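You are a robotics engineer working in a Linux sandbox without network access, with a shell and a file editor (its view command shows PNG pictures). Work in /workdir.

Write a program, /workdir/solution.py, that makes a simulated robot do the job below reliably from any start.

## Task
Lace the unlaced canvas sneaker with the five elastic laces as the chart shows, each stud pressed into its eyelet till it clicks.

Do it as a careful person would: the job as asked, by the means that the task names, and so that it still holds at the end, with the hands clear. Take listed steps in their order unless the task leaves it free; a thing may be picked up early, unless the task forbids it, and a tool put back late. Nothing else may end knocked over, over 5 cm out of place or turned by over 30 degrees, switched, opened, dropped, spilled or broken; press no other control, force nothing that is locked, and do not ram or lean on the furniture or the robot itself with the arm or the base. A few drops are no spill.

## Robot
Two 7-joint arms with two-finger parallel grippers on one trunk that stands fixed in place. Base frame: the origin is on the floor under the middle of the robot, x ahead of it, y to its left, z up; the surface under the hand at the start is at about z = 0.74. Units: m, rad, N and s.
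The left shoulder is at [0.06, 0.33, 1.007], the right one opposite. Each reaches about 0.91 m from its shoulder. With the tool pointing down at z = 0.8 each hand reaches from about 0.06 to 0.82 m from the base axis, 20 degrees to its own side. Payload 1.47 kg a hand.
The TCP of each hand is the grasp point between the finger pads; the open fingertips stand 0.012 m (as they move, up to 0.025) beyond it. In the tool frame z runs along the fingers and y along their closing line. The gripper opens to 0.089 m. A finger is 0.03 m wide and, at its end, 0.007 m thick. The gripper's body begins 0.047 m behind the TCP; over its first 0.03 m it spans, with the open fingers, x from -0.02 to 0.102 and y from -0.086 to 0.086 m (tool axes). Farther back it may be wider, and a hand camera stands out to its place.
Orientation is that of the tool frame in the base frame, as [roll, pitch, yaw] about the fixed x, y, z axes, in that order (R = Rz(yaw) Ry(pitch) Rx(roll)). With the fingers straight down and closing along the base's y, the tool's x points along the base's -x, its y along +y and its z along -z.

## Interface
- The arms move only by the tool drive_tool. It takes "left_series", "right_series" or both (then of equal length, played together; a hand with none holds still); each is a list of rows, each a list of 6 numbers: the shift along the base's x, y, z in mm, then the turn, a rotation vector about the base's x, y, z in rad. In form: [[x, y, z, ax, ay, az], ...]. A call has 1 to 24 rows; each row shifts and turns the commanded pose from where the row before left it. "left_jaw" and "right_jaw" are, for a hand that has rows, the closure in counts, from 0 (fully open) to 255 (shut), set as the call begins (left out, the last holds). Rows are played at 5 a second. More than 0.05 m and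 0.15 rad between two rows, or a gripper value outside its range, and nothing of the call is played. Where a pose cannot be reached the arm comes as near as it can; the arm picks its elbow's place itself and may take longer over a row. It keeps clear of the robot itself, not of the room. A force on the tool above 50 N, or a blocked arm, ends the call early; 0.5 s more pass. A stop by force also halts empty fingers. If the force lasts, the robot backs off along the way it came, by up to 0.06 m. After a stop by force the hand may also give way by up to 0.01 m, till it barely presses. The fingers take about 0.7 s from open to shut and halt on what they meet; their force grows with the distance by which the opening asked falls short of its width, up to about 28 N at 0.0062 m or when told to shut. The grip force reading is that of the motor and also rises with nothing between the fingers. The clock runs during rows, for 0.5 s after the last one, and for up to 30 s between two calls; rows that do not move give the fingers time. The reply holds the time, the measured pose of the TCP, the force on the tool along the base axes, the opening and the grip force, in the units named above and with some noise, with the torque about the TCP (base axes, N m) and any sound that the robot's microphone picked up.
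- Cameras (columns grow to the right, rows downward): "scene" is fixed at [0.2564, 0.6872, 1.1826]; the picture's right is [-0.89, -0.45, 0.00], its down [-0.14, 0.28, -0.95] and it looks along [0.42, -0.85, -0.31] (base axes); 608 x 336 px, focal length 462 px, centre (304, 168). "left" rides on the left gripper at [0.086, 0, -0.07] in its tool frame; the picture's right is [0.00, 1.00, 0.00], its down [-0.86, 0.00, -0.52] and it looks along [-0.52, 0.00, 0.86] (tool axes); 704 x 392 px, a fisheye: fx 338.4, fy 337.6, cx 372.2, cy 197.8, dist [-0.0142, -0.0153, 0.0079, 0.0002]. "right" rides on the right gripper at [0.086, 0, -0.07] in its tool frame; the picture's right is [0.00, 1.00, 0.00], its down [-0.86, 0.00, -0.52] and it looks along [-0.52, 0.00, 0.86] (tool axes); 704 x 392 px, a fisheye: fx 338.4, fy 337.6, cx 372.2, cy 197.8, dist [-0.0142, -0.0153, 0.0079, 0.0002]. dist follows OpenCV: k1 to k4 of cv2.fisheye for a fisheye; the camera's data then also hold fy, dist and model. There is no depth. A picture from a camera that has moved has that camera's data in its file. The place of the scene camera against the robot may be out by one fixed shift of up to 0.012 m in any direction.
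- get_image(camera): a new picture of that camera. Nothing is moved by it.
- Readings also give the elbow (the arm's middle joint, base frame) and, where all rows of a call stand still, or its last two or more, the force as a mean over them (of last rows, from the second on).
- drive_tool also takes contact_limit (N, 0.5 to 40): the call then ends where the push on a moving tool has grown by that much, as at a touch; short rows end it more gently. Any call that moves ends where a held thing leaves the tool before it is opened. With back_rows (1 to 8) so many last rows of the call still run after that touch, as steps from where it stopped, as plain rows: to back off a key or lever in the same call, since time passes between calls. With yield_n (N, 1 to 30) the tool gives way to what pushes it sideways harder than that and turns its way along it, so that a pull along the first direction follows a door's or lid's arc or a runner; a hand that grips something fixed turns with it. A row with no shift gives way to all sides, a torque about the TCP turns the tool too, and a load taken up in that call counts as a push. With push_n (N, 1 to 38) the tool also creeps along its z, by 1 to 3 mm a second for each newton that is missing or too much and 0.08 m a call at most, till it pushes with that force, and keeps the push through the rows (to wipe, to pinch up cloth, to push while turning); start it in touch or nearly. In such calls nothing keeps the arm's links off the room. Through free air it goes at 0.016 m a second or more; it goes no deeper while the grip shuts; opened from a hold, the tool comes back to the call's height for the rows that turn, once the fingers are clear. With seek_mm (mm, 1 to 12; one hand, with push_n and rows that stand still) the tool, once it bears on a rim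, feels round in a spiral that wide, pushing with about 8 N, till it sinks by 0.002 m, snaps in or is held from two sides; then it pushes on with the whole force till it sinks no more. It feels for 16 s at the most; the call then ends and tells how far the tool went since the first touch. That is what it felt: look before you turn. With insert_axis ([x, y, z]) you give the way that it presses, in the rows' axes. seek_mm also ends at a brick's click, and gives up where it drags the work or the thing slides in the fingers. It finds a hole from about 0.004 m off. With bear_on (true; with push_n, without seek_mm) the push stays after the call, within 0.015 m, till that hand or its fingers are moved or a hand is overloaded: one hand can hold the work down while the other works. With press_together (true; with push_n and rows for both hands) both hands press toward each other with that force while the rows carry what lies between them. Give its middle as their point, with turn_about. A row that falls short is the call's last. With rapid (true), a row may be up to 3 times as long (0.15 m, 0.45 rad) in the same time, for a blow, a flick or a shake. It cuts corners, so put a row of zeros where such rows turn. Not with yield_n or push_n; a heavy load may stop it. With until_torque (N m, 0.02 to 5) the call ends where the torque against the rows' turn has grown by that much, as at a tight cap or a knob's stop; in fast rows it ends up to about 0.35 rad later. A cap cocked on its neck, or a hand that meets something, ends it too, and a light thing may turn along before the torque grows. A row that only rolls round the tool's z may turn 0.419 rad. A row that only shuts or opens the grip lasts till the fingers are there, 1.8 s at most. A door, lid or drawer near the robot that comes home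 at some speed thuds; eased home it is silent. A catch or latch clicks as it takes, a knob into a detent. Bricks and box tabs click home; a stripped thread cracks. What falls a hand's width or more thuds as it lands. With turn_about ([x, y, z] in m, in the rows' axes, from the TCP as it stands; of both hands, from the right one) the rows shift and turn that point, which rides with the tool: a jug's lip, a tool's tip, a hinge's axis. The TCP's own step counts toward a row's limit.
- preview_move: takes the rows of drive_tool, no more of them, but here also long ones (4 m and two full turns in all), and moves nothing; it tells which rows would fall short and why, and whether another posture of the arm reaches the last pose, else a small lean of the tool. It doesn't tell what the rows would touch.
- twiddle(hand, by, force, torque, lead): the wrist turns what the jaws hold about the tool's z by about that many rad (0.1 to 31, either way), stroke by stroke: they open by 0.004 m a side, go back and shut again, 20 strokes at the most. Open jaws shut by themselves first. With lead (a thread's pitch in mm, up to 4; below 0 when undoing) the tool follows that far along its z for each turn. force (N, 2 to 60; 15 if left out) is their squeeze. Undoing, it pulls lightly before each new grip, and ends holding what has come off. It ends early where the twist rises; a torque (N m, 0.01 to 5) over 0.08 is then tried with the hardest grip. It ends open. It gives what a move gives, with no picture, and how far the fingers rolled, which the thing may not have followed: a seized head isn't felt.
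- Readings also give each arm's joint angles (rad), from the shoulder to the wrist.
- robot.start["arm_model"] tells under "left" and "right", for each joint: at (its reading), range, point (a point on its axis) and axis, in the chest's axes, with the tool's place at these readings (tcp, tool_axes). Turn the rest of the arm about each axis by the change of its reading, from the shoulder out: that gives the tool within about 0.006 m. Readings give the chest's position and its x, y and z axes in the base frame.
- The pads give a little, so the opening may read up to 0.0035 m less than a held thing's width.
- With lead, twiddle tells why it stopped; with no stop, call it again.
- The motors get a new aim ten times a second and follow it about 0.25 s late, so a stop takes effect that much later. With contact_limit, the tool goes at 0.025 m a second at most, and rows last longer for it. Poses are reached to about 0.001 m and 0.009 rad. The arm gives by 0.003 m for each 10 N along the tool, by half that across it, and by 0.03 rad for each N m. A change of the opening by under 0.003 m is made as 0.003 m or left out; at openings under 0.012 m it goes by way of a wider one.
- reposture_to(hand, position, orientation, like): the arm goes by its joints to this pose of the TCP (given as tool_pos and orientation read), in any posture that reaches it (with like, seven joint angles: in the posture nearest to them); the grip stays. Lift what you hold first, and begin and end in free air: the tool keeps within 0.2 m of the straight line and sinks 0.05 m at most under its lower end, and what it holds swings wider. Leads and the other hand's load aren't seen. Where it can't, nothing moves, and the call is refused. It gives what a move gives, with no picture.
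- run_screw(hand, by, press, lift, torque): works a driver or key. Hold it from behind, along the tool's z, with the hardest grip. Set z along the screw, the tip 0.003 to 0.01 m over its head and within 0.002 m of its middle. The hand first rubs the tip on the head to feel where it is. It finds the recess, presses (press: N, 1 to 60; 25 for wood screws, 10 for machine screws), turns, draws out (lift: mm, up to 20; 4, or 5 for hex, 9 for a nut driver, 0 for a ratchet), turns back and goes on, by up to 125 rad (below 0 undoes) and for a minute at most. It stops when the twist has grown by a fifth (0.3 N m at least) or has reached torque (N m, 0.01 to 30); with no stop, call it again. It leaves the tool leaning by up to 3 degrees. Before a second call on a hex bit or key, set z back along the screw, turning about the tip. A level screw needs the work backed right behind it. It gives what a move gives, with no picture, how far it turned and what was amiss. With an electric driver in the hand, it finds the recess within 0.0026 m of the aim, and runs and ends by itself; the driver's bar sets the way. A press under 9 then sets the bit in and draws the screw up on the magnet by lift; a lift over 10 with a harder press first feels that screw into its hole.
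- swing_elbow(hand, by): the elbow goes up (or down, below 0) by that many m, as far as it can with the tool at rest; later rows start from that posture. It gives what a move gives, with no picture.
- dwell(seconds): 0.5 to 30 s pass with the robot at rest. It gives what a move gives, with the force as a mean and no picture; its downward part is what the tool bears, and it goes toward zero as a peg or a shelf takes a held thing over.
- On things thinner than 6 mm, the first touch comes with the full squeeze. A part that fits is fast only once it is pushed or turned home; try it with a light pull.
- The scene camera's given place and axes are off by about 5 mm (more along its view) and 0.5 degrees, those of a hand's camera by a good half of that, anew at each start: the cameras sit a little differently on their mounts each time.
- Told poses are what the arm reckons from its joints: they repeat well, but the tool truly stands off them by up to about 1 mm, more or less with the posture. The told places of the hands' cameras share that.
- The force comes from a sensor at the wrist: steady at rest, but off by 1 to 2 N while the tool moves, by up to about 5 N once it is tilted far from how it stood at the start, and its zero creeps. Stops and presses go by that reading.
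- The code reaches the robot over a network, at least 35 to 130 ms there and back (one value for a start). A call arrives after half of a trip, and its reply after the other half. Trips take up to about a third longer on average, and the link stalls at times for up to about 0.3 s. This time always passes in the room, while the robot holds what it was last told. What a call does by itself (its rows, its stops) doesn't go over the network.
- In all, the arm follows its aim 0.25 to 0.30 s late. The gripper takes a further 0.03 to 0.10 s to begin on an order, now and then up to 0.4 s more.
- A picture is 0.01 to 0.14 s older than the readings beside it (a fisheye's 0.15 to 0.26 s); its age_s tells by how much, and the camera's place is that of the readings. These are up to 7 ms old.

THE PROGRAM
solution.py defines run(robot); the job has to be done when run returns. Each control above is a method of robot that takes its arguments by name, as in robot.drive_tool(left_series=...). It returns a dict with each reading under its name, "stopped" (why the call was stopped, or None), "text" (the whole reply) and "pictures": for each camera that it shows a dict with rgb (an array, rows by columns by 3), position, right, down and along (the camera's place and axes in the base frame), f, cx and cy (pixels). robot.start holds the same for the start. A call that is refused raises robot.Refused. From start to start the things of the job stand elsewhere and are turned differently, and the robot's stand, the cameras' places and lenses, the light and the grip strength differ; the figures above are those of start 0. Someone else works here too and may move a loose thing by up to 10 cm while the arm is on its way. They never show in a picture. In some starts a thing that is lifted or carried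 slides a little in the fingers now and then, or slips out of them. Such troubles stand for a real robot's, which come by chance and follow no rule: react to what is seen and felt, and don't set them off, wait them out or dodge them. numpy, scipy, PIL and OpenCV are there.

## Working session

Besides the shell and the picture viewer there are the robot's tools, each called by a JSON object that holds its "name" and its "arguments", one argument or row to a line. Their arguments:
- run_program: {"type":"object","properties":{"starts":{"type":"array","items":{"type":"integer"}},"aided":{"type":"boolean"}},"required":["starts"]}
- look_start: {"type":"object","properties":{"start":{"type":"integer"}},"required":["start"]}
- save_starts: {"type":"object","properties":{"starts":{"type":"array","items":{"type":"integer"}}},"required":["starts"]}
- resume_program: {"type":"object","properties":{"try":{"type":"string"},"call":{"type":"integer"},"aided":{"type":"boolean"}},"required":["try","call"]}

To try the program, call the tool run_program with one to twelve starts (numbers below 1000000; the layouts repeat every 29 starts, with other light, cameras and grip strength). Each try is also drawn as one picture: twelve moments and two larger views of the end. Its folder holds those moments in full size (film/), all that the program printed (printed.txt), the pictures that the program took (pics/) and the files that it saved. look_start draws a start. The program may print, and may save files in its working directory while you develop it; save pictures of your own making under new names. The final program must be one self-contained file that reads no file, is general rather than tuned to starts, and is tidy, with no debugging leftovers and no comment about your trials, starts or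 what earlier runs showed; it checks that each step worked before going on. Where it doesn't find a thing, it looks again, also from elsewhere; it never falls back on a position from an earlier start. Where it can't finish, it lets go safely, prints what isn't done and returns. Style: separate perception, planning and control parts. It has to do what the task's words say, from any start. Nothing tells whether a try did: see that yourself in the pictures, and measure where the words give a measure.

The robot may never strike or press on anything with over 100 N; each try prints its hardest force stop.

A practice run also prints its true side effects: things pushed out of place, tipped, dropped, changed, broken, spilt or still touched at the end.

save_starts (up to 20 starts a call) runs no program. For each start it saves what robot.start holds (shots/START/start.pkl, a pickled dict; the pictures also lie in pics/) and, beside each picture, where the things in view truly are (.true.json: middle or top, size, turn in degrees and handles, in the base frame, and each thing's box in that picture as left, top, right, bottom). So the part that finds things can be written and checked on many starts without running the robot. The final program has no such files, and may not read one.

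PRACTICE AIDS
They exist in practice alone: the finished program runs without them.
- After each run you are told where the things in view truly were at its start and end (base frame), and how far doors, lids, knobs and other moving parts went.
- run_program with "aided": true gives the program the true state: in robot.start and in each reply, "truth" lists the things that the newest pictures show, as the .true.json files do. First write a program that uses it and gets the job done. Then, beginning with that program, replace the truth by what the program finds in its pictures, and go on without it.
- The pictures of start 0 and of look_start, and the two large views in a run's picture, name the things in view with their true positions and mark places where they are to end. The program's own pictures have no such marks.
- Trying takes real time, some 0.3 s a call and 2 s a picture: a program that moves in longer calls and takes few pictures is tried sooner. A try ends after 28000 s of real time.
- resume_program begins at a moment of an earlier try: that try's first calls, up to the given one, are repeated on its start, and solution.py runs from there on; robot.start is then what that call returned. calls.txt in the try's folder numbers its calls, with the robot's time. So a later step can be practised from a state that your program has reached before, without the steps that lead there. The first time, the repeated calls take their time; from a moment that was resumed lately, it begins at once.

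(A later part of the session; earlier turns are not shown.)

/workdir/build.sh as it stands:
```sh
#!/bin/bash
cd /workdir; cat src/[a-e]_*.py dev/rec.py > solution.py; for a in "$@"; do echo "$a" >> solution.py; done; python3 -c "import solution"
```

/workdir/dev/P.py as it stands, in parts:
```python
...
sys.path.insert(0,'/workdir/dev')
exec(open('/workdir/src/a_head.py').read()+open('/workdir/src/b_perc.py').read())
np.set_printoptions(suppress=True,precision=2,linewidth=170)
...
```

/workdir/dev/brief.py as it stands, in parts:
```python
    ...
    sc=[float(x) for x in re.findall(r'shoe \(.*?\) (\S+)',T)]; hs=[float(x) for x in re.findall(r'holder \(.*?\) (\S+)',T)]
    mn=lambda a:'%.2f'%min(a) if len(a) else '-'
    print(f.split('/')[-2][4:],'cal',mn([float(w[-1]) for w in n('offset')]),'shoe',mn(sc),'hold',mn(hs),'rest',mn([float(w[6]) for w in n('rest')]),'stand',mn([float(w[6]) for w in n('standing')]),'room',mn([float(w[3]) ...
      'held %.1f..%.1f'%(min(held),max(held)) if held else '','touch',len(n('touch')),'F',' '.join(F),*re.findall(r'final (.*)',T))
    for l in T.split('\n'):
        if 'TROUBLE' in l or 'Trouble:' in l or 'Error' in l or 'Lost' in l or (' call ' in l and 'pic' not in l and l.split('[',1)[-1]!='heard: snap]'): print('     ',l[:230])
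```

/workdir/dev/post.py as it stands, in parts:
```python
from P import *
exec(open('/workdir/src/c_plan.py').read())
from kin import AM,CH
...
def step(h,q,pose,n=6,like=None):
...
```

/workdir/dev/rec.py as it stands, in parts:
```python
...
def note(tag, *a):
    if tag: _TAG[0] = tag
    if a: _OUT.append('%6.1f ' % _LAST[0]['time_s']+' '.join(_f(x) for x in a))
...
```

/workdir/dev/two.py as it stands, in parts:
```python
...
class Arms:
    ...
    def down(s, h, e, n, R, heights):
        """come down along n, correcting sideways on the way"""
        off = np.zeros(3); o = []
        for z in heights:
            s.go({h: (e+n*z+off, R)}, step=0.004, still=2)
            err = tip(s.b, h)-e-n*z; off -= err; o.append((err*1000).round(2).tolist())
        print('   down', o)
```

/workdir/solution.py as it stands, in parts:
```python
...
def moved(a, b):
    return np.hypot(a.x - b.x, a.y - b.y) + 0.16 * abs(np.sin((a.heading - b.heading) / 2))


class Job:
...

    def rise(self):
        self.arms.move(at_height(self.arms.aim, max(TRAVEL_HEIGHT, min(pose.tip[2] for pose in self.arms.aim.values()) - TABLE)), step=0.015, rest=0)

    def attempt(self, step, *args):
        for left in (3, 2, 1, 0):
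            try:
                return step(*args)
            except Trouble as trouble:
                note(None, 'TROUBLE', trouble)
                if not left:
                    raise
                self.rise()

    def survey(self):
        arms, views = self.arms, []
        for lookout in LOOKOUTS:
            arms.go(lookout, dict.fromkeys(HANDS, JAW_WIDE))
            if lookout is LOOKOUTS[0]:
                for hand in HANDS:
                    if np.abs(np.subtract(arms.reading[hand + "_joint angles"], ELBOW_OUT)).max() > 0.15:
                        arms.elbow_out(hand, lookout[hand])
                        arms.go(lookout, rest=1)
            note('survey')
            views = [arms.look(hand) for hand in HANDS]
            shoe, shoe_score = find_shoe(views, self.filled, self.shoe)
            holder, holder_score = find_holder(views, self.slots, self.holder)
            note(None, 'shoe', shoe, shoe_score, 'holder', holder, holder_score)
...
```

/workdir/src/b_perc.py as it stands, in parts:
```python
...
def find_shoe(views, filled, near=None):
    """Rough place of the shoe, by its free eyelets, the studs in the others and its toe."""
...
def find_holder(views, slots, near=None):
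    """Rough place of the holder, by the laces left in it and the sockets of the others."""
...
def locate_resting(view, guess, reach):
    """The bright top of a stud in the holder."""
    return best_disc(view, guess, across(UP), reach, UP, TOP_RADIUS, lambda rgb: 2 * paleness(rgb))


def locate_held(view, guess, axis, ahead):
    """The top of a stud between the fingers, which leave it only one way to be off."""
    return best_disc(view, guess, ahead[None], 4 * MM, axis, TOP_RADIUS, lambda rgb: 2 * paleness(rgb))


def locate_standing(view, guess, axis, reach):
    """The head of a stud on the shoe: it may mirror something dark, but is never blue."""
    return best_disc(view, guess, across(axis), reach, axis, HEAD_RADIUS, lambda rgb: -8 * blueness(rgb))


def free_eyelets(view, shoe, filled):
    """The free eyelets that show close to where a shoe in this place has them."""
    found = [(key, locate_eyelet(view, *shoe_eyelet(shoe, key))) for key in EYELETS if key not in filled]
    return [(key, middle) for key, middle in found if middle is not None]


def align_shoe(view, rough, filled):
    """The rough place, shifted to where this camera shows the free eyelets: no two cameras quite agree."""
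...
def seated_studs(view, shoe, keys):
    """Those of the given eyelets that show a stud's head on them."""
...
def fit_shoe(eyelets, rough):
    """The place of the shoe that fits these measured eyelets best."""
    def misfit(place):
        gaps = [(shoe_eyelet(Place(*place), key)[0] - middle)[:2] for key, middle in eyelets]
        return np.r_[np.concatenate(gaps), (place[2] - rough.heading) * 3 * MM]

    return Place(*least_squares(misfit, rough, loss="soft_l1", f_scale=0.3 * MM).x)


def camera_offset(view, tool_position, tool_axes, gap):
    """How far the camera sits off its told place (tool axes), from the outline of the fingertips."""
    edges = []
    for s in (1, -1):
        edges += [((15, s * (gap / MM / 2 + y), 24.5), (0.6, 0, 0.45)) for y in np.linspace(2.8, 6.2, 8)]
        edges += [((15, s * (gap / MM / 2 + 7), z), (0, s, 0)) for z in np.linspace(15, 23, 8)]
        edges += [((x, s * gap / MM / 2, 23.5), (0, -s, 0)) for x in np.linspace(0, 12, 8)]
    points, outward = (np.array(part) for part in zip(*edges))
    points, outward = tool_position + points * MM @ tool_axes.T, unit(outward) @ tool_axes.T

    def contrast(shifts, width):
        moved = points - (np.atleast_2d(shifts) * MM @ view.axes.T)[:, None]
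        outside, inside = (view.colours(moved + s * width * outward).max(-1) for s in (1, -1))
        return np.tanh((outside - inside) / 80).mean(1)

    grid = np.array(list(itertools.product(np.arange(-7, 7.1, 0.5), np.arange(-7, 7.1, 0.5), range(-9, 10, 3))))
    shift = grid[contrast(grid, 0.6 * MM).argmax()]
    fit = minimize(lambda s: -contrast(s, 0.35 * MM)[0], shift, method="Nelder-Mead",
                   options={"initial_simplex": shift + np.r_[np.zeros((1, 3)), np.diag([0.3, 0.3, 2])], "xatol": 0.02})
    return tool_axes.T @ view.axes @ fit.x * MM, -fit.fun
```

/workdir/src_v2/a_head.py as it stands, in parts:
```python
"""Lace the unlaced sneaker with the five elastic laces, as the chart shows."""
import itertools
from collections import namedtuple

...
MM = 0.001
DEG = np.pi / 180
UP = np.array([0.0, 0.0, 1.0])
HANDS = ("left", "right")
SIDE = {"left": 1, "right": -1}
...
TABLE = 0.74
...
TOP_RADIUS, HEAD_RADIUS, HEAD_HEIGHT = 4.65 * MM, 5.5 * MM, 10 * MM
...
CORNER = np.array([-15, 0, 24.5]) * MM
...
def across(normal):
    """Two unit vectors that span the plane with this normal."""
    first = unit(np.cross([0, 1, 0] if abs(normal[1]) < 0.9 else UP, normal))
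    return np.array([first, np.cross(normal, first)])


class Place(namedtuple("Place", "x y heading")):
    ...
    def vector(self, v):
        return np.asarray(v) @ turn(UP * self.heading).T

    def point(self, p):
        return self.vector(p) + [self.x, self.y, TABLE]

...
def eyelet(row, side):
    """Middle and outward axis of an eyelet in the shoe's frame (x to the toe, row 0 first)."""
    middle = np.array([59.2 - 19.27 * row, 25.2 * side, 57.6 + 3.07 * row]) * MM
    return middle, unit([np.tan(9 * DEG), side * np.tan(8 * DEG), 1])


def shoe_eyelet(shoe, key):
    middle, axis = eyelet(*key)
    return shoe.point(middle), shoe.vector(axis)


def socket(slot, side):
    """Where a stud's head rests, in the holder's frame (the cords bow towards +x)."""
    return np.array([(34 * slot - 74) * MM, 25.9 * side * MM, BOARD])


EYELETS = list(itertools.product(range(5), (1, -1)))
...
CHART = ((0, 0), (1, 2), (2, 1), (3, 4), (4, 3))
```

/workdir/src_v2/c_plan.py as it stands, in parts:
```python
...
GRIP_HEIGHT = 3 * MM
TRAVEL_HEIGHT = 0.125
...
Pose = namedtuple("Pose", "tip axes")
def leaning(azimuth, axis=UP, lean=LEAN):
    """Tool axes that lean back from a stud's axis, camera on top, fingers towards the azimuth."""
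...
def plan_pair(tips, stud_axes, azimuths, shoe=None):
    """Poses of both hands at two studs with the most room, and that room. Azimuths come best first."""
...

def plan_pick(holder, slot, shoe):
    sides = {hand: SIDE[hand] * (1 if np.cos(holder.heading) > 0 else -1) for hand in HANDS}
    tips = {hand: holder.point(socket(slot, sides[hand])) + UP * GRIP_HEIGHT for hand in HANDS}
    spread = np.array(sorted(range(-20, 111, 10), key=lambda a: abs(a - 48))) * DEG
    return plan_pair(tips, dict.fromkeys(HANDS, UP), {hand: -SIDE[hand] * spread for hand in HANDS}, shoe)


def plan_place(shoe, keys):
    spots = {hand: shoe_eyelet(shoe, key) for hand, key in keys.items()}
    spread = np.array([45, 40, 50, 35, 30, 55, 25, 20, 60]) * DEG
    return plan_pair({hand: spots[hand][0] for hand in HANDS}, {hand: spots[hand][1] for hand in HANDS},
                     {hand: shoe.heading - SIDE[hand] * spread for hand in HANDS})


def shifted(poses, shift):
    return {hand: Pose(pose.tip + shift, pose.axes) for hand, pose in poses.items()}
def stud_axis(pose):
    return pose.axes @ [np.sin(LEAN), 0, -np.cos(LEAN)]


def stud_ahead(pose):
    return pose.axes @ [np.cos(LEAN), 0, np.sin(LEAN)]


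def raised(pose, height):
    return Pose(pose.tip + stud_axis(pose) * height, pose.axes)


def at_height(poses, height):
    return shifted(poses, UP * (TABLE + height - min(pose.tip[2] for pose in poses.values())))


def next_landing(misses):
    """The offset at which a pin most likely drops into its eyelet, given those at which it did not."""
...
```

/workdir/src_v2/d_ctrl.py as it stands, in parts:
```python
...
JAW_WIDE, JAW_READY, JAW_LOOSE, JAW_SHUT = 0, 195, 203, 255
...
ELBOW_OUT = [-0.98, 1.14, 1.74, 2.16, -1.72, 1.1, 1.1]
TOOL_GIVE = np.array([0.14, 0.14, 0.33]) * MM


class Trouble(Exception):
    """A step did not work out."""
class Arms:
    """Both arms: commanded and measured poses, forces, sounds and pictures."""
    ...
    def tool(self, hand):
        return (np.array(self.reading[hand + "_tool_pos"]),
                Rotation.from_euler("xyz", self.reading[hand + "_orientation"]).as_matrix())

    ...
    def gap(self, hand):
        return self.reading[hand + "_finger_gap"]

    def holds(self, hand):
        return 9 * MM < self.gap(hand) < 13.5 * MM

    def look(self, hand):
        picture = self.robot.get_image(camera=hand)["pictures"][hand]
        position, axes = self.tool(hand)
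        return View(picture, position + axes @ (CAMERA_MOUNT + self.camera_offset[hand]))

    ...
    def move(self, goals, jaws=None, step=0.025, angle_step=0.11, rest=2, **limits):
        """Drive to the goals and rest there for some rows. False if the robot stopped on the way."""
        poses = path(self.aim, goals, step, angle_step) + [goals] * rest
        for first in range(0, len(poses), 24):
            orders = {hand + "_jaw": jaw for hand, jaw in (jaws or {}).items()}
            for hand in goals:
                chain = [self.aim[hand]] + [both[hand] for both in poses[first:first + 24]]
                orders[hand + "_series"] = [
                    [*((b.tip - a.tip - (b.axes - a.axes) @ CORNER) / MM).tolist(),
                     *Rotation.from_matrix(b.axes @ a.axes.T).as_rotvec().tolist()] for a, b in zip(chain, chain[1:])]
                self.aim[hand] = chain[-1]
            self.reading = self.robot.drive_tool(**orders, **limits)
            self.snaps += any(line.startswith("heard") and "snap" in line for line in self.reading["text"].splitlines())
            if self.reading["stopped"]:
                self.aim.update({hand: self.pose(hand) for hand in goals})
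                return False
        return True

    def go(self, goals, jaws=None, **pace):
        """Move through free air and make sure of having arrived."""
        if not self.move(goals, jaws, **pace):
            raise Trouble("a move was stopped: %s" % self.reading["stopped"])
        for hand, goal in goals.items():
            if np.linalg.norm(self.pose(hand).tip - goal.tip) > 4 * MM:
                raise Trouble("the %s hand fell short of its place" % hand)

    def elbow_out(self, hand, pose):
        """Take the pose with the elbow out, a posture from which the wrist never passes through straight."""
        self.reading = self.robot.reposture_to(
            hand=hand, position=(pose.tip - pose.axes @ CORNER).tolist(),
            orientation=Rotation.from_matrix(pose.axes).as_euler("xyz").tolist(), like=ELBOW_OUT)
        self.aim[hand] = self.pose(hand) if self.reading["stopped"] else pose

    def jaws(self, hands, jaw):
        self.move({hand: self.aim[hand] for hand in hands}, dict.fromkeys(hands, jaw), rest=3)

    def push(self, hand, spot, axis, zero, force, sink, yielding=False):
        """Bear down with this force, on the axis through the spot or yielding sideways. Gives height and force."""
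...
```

```bash
cd /workdir && cat > src/e_job.py <<'E'


# ------------------------------------------------------------------- the job

HOME = overhead(0.50, (0.22, -0.22), 0.22)
LOOKOUTS = (overhead(0.60, (0.12, -0.11), 0.19), overhead(0.68, (0.07, -0.16), 0.21),
            overhead(0.54, (0.19, -0.04), 0.21), overhead(0.58, (0.02, -0.21), 0.24))

# Places to look for the shoe from with a lace in the hands: to its left, and above the travel height.
SIGHTS = ((0, 0), (0, 0), (0, 0.07), (0.06, 0.07), (-0.06, 0.07), (0, 0), (0, 0))

# Force (N) and the fingertips' offset ahead and aside (mm): nearly straight first, then rocking a stud that sticks.
ROCKING = ((-1.5, 0), (0, 1), (0, -1), (0.5, 0))
PRESSES = [(10, 0, 0), (13, -0.4, 0), (16, -0.8, 0), (18, -0.8, 0),
           *((force, *offset) for force in (20, 26, 32, 38) for offset in ROCKING), (5, 0, 0)]


class Job:
    """The steps of the job, and what is known of the shoe, the holder and the laces."""

    def __init__(self, robot):
        self.arms = Arms(robot)
        self.shoe = self.holder = None
        self.slots = list(range(len(CHART)))
        self.filled = []
        self.taken_at = None

    def attempt(self, step, *args, tries=4):
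        """Do a step, starting it afresh from above if it goes wrong."""
        for _ in range(tries - 1):
            try:
                return step(*args)
            except Trouble as trouble:
                note(None, 'TROUBLE', trouble)
                self.arms.rise()
        return step(*args)

    def prepare(self):
        """Lean the hands, and learn from the fingertips how each camera sits on its mount."""
        arms = self.arms
        arms.go({hand: Pose(np.array([0.45, 0.26 * SIDE[hand], TABLE + 0.27]), arms.aim[hand].axes) for hand in HANDS},
                dict.fromkeys(HANDS, JAW_READY))
        arms.elbows_out(HOME)
        unknown = set(HANDS)
        for poses in (HOME, *LOOKOUTS):
            arms.go(poses)
            for hand in sorted(unknown):
                note('calib')
                arms.camera_offset[hand] = np.zeros(3)
                arms.camera_offset[hand], score = camera_offset(arms.look(hand), *arms.tool(hand), arms.gap(hand))
                note(None, 'offset', hand, arms.camera_offset[hand] / MM, score)
                if score > 0.3:
                    unknown.remove(hand)
            if not unknown:
                return
        raise Trouble("the fingertips do not show in the pictures")

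    def survey(self):
        """Find the shoe and the holder with empty hands. Gives the pictures."""
        arms = self.arms
        for lookout in LOOKOUTS:
            arms.go(lookout, dict.fromkeys(HANDS, JAW_WIDE))
            if lookout is LOOKOUTS[0]:
                arms.elbows_out(lookout)
            note('survey')
            views = [arms.look(hand) for hand in HANDS]
            shoe, shoe_score = find_shoe(views, self.filled, self.shoe)
            holder, holder_score = find_holder(views, self.slots, self.holder)
            note(None, 'shoe', shoe, shoe_score, 'holder', holder, holder_score)
            if shoe_score > 0.7 and (holder_score > 0.6 or not self.slots):
                self.shoe, self.holder = shoe, holder
                return views
        raise Trouble("the shoe or the holder cannot be found")

    def centre_on_studs(self, grips, reach):
        """The grips, corrected by where each hand sees its stud in the holder."""
        centred = {}
        for hand, grip in grips.items():
            top = grip.tip + UP * (HEAD_HEIGHT - GRIP_HEIGHT)
            found, score = locate_resting(self.arms.look(hand), top, reach)
            note(None, 'rest', hand, (found - top) / MM, score, 'tip', (self.arms.pose(hand).tip - grip.tip) / MM)
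            if score < 0.45:
                raise Trouble("no stud shows under the %s hand" % hand)
            centred[hand] = Pose(grip.tip + found - top, grip.axes)
        return centred

    def grip_lace(self):
        """Close each hand on one stud of a lace in the holder."""
        arms = self.arms
        self.survey()
        slot, grips, room = plan_pick(self.holder, self.slots, self.shoe)
        note(None, 'pick room', room / MM)
        if room < -2 * MM:
            raise Trouble("the hands cannot get at any lace")
        arms.go(at_height(grips, TRAVEL_HEIGHT), dict.fromkeys(HANDS, JAW_READY))
        note('holder')
        self.centre_on_studs({"left": grips["left"]}, 8 * MM)
        arms.go(shifted(grips, UP * 22 * MM), contact_limit=8)
        note('hover')
        grips = self.centre_on_studs(grips, 8 * MM)
        arms.go(grips, step=6 * MM, rest=3)
        note('down')
        grips = self.centre_on_studs(grips, 2 * MM)
        arms.settle(grips)
        note(None, 'grip err', [(arms.pose(hand).tip - grips[hand].tip) @ grips[hand].axes / MM for hand in HANDS])
        arms.jaws(HANDS, JAW_SHUT)
        note(None, 'gaps', [arms.gap(hand) for hand in HANDS])
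        if not arms.hold_studs():
            arms.jaws(HANDS, JAW_READY)
            raise Trouble("the fingers missed a stud")
        self.slots.remove(slot)
        self.taken_at = grips

    def sight_shoe(self, keys):
        """Carry the lace over the shoe, following it if it has been moved. Gives each hand's picture."""
        arms = self.arms
        for aside, higher in SIGHTS:
            if not arms.hold_studs():
                raise Trouble("a stud has slipped out of the fingers")
            behind = shifted(plan_place(self.shoe, keys), self.shoe.vector([-0.055, aside, 0]))
            arms.go(at_height(behind, TRAVEL_HEIGHT + higher), step=0.02, angle_step=0.08, rest=3)
            note('sight')
            views = {hand: arms.look(hand) for hand in HANDS}
            shoe, score = find_shoe(views.values(), self.filled, self.shoe)
            note(None, 'shoe', shoe, score)
            if score > 0.65:
                before, self.shoe = self.shoe, shoe
                if displacement(before, shoe) < 10 * MM:
                    return views
        raise Trouble("the shoe cannot be found")

    def take_aim(self, keys):
        """The poses that put each held stud on its eyelet. Each hand goes by its own camera."""
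        arms = self.arms
        seen = {hand: free_eyelets(view, align_shoe(view, self.shoe, self.filled), self.filled)
                for hand, view in self.sight_shoe(keys).items()}
        if not any(seen.values()):
            raise Trouble("no free eyelet shows")
        self.shoe = fit_shoe(seen["left"] + seen["right"], self.shoe)
        places, landmarks = plan_place(self.shoe, keys), 0
        arms.go({hand: raised(place, 38 * MM) for hand, place in places.items()}, step=0.015)
        for hand, place in places.items():
            note('above')
            view, pose = arms.look(hand), arms.pose(hand)
            shoe = fit_shoe(seen[hand], self.shoe)
            closer = free_eyelets(view, shoe, self.filled)
            landmarks += len(closer) + len(seated_studs(view, shoe, self.filled))
            shoe = fit_shoe(seen[hand] + closer, shoe)
            top = raised(pose, HEAD_HEIGHT - GRIP_HEIGHT).tip
            found, score = locate_held(view, top, stud_axis(pose), stud_ahead(pose))
            off = (found - top) @ stud_ahead(pose) if score > 0.25 else 0
            note(None, 'fit', hand, shoe, len(seen[hand]), len(closer), 'held', off / MM, score, arms.gap(hand), landmarks)
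            places[hand] = Pose(shoe_eyelet(shoe, keys[hand])[0] - stud_ahead(place) * off, place.axes)
        if not arms.hold_studs():
            raise Trouble("a stud has slipped out of the fingers")
        if landmarks < 4:
            raise Trouble("the shoe is no longer where it was")
        return places

    def set_stud(self, hand, place):
        """Feel the held stud's pin into its eyelet. Gives where it went in, and whether it has clicked already."""
        arms, axis = self.arms, stud_axis(place)
        plane, misses = across(axis), []
        while len(misses) < 12:
            spot = place.tip + next_landing(misses) @ plane
            arms.go({hand: Pose(spot + axis * 16.5 * MM, place.axes)}, step=2 * MM)
            zero, snaps = arms.force(hand), arms.snaps
            touch, force = arms.push(hand, spot, axis, zero, 0, 3 * MM)
            while force < 2:
                if touch < 3 * MM or not arms.holds(hand):
                    raise Trouble("the %s stud does not meet the shoe" % hand)
                touch, force = arms.push(hand, spot, axis, zero, 3, 1.5 * MM)
            misses.append(plane @ (arms.pose(hand).tip - place.tip))
            note(None, 'touch', hand, touch / MM, force, (arms.pose(hand).tip - place.tip - axis * touch) / MM)
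            for wanted in (8, 12):
                height, force = arms.push(hand, spot, axis, zero, wanted, 0.5 * MM, yielding=True)
                note(None, 'set', hand, height / MM, force, (arms.pose(hand).tip - place.tip - axis * height) / MM, arms.snaps - snaps)
                if arms.snaps > snaps:
                    break
            spot = arms.pose(hand).tip - axis * height
            arms.push(hand, spot, axis, zero, 1.5, 0, yielding=True)
            if arms.snaps > snaps or touch - height > 0.45 * MM:
                return Pose(spot, place.axes), arms.snaps > snaps
        raise Trouble("the %s stud does not find its eyelet" % hand)

    def set_first_stud(self, keys):
        """Aim both studs and set the left one; until then the shoe is free, and both can be aimed anew."""
        places = self.take_aim(keys)
        self.arms.go({hand: raised(place, 20 * MM) for hand, place in places.items()}, step=5 * MM, rest=0)
        places["left"], clicked = self.set_stud("left", places["left"])
        self.taken_at = None
        return places, {"left": clicked}

    def press(self, hand, place, clicked):
        """Press on a stud with the shut fingertips. True if it clicks, or had clicked and sits right down."""
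        arms, axis = self.arms, stud_axis(place)
        arms.go({hand: raised(place, (13 if clicked else 18) * MM)}, step=2.5 * MM)
        zero, snaps = arms.force(hand), arms.snaps
        height, force = arms.push(hand, place.tip, axis, zero, 5, 2 * MM)
        for wanted, ahead, aside in PRESSES:
            note(None, 'press', hand, height / MM, force, (arms.pose(hand).tip - place.tip - axis * height) @ np.c_[stud_ahead(place), place.axes[:, 1]] / MM)
            if arms.snaps > snaps or arms.reading["stopped"] or height < 7 * MM or (clicked and force > 6):
                break
            spot = place.tip + (stud_ahead(place) * ahead + place.axes[:, 1] * aside) * MM
            height, force = arms.push(hand, spot, axis, zero, wanted, 0.3 * MM)
        note(None, 'snap', arms.snaps - snaps, arms.reading["stopped"])
        arms.move({hand: raised(place, 24 * MM)}, step=6 * MM, rest=1)
        return arms.snaps > snaps or (clicked and height < HEAD_HEIGHT + 2.7 * MM)

    def click_stud(self, hand, places, clicked):
        """Let go of the studs, see where this hand's stands, and press it home."""
        arms, place = self.arms, places[hand]
        head = raised(place, (7 if clicked else 11) * MM).tip
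        for _ in range(3):
            arms.jaws(HANDS, JAW_LOOSE)
            arms.go({each: raised(places[each], 24 * MM) for each in HANDS}, step=4 * MM)
            note('set')
            found, score = locate_standing(arms.look(hand), head, stud_axis(place), 3 * MM)
            note(None, 'standing', hand, (found - head) / MM, score)
            arms.jaws([hand], JAW_SHUT)
            if self.press(hand, Pose(place.tip + (found - head if score > 0.25 else 0), place.axes), clicked):
                return
        raise Trouble("the %s stud does not click" % hand)

    def lace(self, rows):
        """Take a lace from the holder and fasten it in these rows."""
        arms = self.arms
        keys = {hand: (row, SIDE[hand]) for hand, row in zip(HANDS, rows)}
        self.attempt(self.grip_lace)
        arms.move(shifted(arms.aim, UP * 15 * MM), step=4 * MM, rest=0)
        arms.rise()
        places, clicked = self.attempt(self.set_first_stud, keys)
        places["right"], clicked["right"] = self.set_stud("right", places["right"])
        for hand in HANDS:
            self.click_stud(hand, places, clicked[hand])
        self.filled += keys.values()
        arms.rise()

    def inspect(self):
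        """Make sure that no stud has come out again."""
        for view in self.survey():
            note(None, 'final', len(seated_studs(view, self.shoe, EYELETS)), len(free_eyelets(view, align_shoe(view, self.shoe, []), [])))
            if free_eyelets(view, align_shoe(view, self.shoe, []), []):
                raise Trouble("a stud is out of its eyelet again")

    def withdraw(self):
        """Lay a lace that is still carried back where it was taken, let go, and take the hands clear."""
        arms = self.arms
        if self.taken_at:
            arms.rise()
            arms.move(at_height(self.taken_at, TRAVEL_HEIGHT))
            arms.move(self.taken_at, contact_limit=6)
        arms.jaws(HANDS, JAW_READY)
        arms.rise()
        arms.move(HOME)


def run(robot):
    job = Job(robot)
    try:
        job.prepare()
        for rows in CHART:
            job.lace(rows)
        job.inspect()
        print("All five laces are in, and each stud has clicked.")
    except (Trouble, robot.Refused) as trouble:
        print("Not done: %s. %d of %d laces were fastened." % (trouble, len(job.filled) // 2, len(CHART)))
        note(None, 'GAVE UP', trouble)
    job.withdraw()
E
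python3 - <<'E'
def sub(f,a,b):
    s=open(f).read(); assert s.count(a)==1,(f,a,s.count(a)); open(f,'w').write(s.replace(a,b))
c='src/c_plan.py'
sub(c,'''def plan_pick(holder, slot, shoe):
    sides = {hand: SIDE[hand] * (1 if np.cos(holder.heading) > 0 else -1) for hand in HANDS}
    tips = {hand: holder.point(socket(slot, sides[hand])) + UP * GRIP_HEIGHT for hand in HANDS}
    spread = np.array(sorted(range(-20, 111, 10), key=lambda a: abs(a - 48))) * DEG
    return plan_pair(tips, dict.fromkeys(HANDS, UP), {hand: -SIDE[hand] * spread for hand in HANDS}, shoe)
''','''def plan_pick(holder, slots, shoe):
    """The nearest lace that leaves the hands room (else the one with the most): its slot, the grips and the room."""
    sides = {hand: SIDE[hand] * (1 if np.cos(holder.heading) > 0 else -1) for hand in HANDS}
    spread = np.array(sorted(range(-20, 111, 10), key=lambda a: abs(a - 48))) * DEG
    azimuths, plans = {hand: -SIDE[hand] * spread for hand in HANDS}, []
    for slot in sorted(slots, key=lambda slot: holder.point(socket(slot, 0))[0]):
        tips = {hand: holder.point(socket(slot, sides[hand])) + UP * GRIP_HEIGHT for hand in HANDS}
        plans.append((slot, *plan_pair(tips, dict.fromkeys(HANDS, UP), azimuths, shoe)))
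        if plans[-1][2] > 2 * MM:
            break
    return max(plans, key=lambda plan: plan[2])
''')
sub(c,'''def plan_place(shoe, keys):
''','''def plan_place(shoe, keys):
    """Poses of both hands at their eyelets."""
''')
sub(c,'''for hand in HANDS})


def shifted''','''for hand in HANDS})[0]


def overhead(x, ys, height):
    """Poses from which both cameras look down on the table."""
    return {hand: Pose(np.array([x, y, TABLE + height]), leaning(-SIDE[hand] * 15 * DEG, lean=38 * DEG))
            for hand, y in zip(HANDS, ys)}


def shifted''')
b='src/b_perc.py'
sub(b,'''    """The place of the shoe that fits these measured eyelets best."""
    def misfit''','''    """The place of the shoe that fits these measured eyelets best."""
    if not eyelets:
        return rough

    def misfit''')
sub(b,'''def camera_offset(''','''def displacement(a, b):
    """How far the eyelets of a shoe are carried from one place to the other, at most."""
    return np.hypot(a.x - b.x, a.y - b.y) + 0.16 * abs(np.sin((a.heading - b.heading) / 2))


def camera_offset(''')
d='src/d_ctrl.py'
sub(d,'''    def look(self, hand):''','''    def hold_studs(self):
        return all(self.holds(hand) for hand in HANDS)

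    def look(self, hand):''')
s=open(d).read()
i=s.index('    def elbow_out('); j=s.index('    def jaws(')
s=s[:i]+'''    def rise(self):
        """Go straight up to the travel height, if below it."""
        height = min(pose.tip[2] for pose in self.aim.values()) - TABLE
        self.move(at_height(self.aim, max(TRAVEL_HEIGHT, height)), step=0.015, rest=0)

    def settle(self, goals):
        """Correct the aim until the measured poses are at the goals, most closely along the closing line."""
        for _ in range(3):
            errors = {hand: self.pose(hand).tip - goal.tip for hand, goal in goals.items()}
            off = [hand for hand in goals if np.any(np.abs(errors[hand] @ goals[hand].axes) > GRIP_TOLERANCE)]
            if not off:
                break
            self.go({hand: Pose(self.aim[hand].tip - 0.7 * errors[hand], goals[hand].axes) for hand in off})

    def elbows_out(self, poses):
        """Take the poses with the elbows out, a posture from which the wrists never pass through straight."""
        for hand, pose in poses.items():
            if np.abs(np.subtract(self.reading[hand + "_joint angles"], ELBOW_OUT)).max() > 0.15:
                with contextlib.suppress(self.robot.Refused):
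                    self.reading = self.robot.reposture_to(
                        hand=hand, position=(pose.tip - pose.axes @ CORNER).tolist(),
                        orientation=Rotation.from_matrix(pose.axes).as_euler("xyz").tolist(), like=ELBOW_OUT)
                    self.aim[hand] = self.pose(hand) if self.reading["stopped"] else pose
                self.go({hand: pose}, rest=1)

'''+s[j:]
s=s.replace('''TOOL_GIVE = np.array([0.14, 0.14, 0.33]) * MM
''','''TOOL_GIVE = np.array([0.14, 0.14, 0.33]) * MM
GRIP_TOLERANCE = np.array([0.7, 0.35, 0.7]) * MM
''')
open(d,'w').write(s)
sub('src/a_head.py','import itertools\n','import contextlib\nimport itertools\n')
E
./build.sh && python3 - <<'E'
s=open('/workdir/dev/brief.py').read()
s=s.replace("'F',' '.join(F),*re.findall(r'final (.*)',T))","'F',' '.join(F),'lm',mn([float(w[-1]) for w in n('fit') if w[2]=='right']),'drift',drift('shoe'),drift('holder'),'final',re.findall(r'final (.*)',T))")
s=s.replace("    mn=lambda","    def drift(k):\n        A=np.array([[float(x) for x in m.split()] for m in re.findall(k+r' \\((.*?)\\)',T)]); A=A[:-1] if len(A)>1 else A; return '%.0f'%(1000*np.abs(A[:,:2]-A[0,:2]).max()) if len(A) else '-'\n    mn=lambda")
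s=s.replace("if 'TROUBLE' in l","if 'TROUBLE' in l or 'GAVE' in l")
open('/workdir/dev/brief.py','w').write(s)
E
python3 dev/brief.py 'runs/023*' | cut -c1-200 | head -8
```

```text
start101 cal 0.71 shoe 0.92 hold 0.91 rest 0.79 stand 0.63 room 10.68 held -1.0..0.7 touch 10 F 20 13 20 10 20 13 18 23 13 12 lm 0.01 drift 2 2 final ['[[4 0] [9 0]]']
start102 cal 0.78 shoe 0.91 hold 0.87 rest 0.74 stand 0.72 room 8.90 held -0.6..0.2 touch 10 F 9- 17 20 13 17 21 10- 9 11 10 lm 0.01 drift 0 2 final ['[[2 0] [10 0]]']
start103 cal 0.82 shoe 0.90 hold 0.84 rest 0.81 stand 0.70 room 11.31 held -0.8..0.8 touch 10 F 18 19 10- 13 14 9- 9- 9- 18 20 20 lm 0.01 drift 2 2 final ['[[0 0] [10 0]]']
start104 cal 0.56 shoe 0.90 hold 0.85 rest 0.75 stand 0.63 room 9.42 held -0.8..1.2 touch 10 F 10- 15 13 10 15 11 15 17 22 16 lm 0.01 drift 2 2 final ['[[4 0] [10 0]]']
       121.6 TROUBLE the shoe is no longer where it was
       127.9 TROUBLE the shoe is no longer where it was
       214.8 TROUBLE the shoe is no longer where it was
start105 cal 0.67 shoe 0.83 hold 0.76 rest 0.82 stand 0.70 room 10.55 held -0.3..1.3 touch 10 F 13 11 11 10 18 13 20 17 9- 15 lm 0.01 drift 2 2 final ['[[1 0] [10 0]]']
```

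```bash
cd /workdir && python3 - <<'E'
def sub(f,a,b):
    s=open(f).read(); assert s.count(a)==1,(f,a,s.count(a)); open(f,'w').write(s.replace(a,b))
d='src/d_ctrl.py'
sub(d,'''                self.aim[hand] = chain[-1]
            self.reading = self.robot.drive_tool(**orders, **limits)
''','''            self.reading = self.robot.drive_tool(**orders, **limits)
            self.aim.update(poses[first:first + 24][-1])
''')
sub('src/e_job.py','''        arms.jaws(HANDS, JAW_READY)
        arms.rise()
        arms.move(HOME)''','''        arms.jaws(HANDS, JAW_LOOSE)
        arms.rise()
        arms.move(HOME)''')
E
./build.sh
```

```text
(no output)
```

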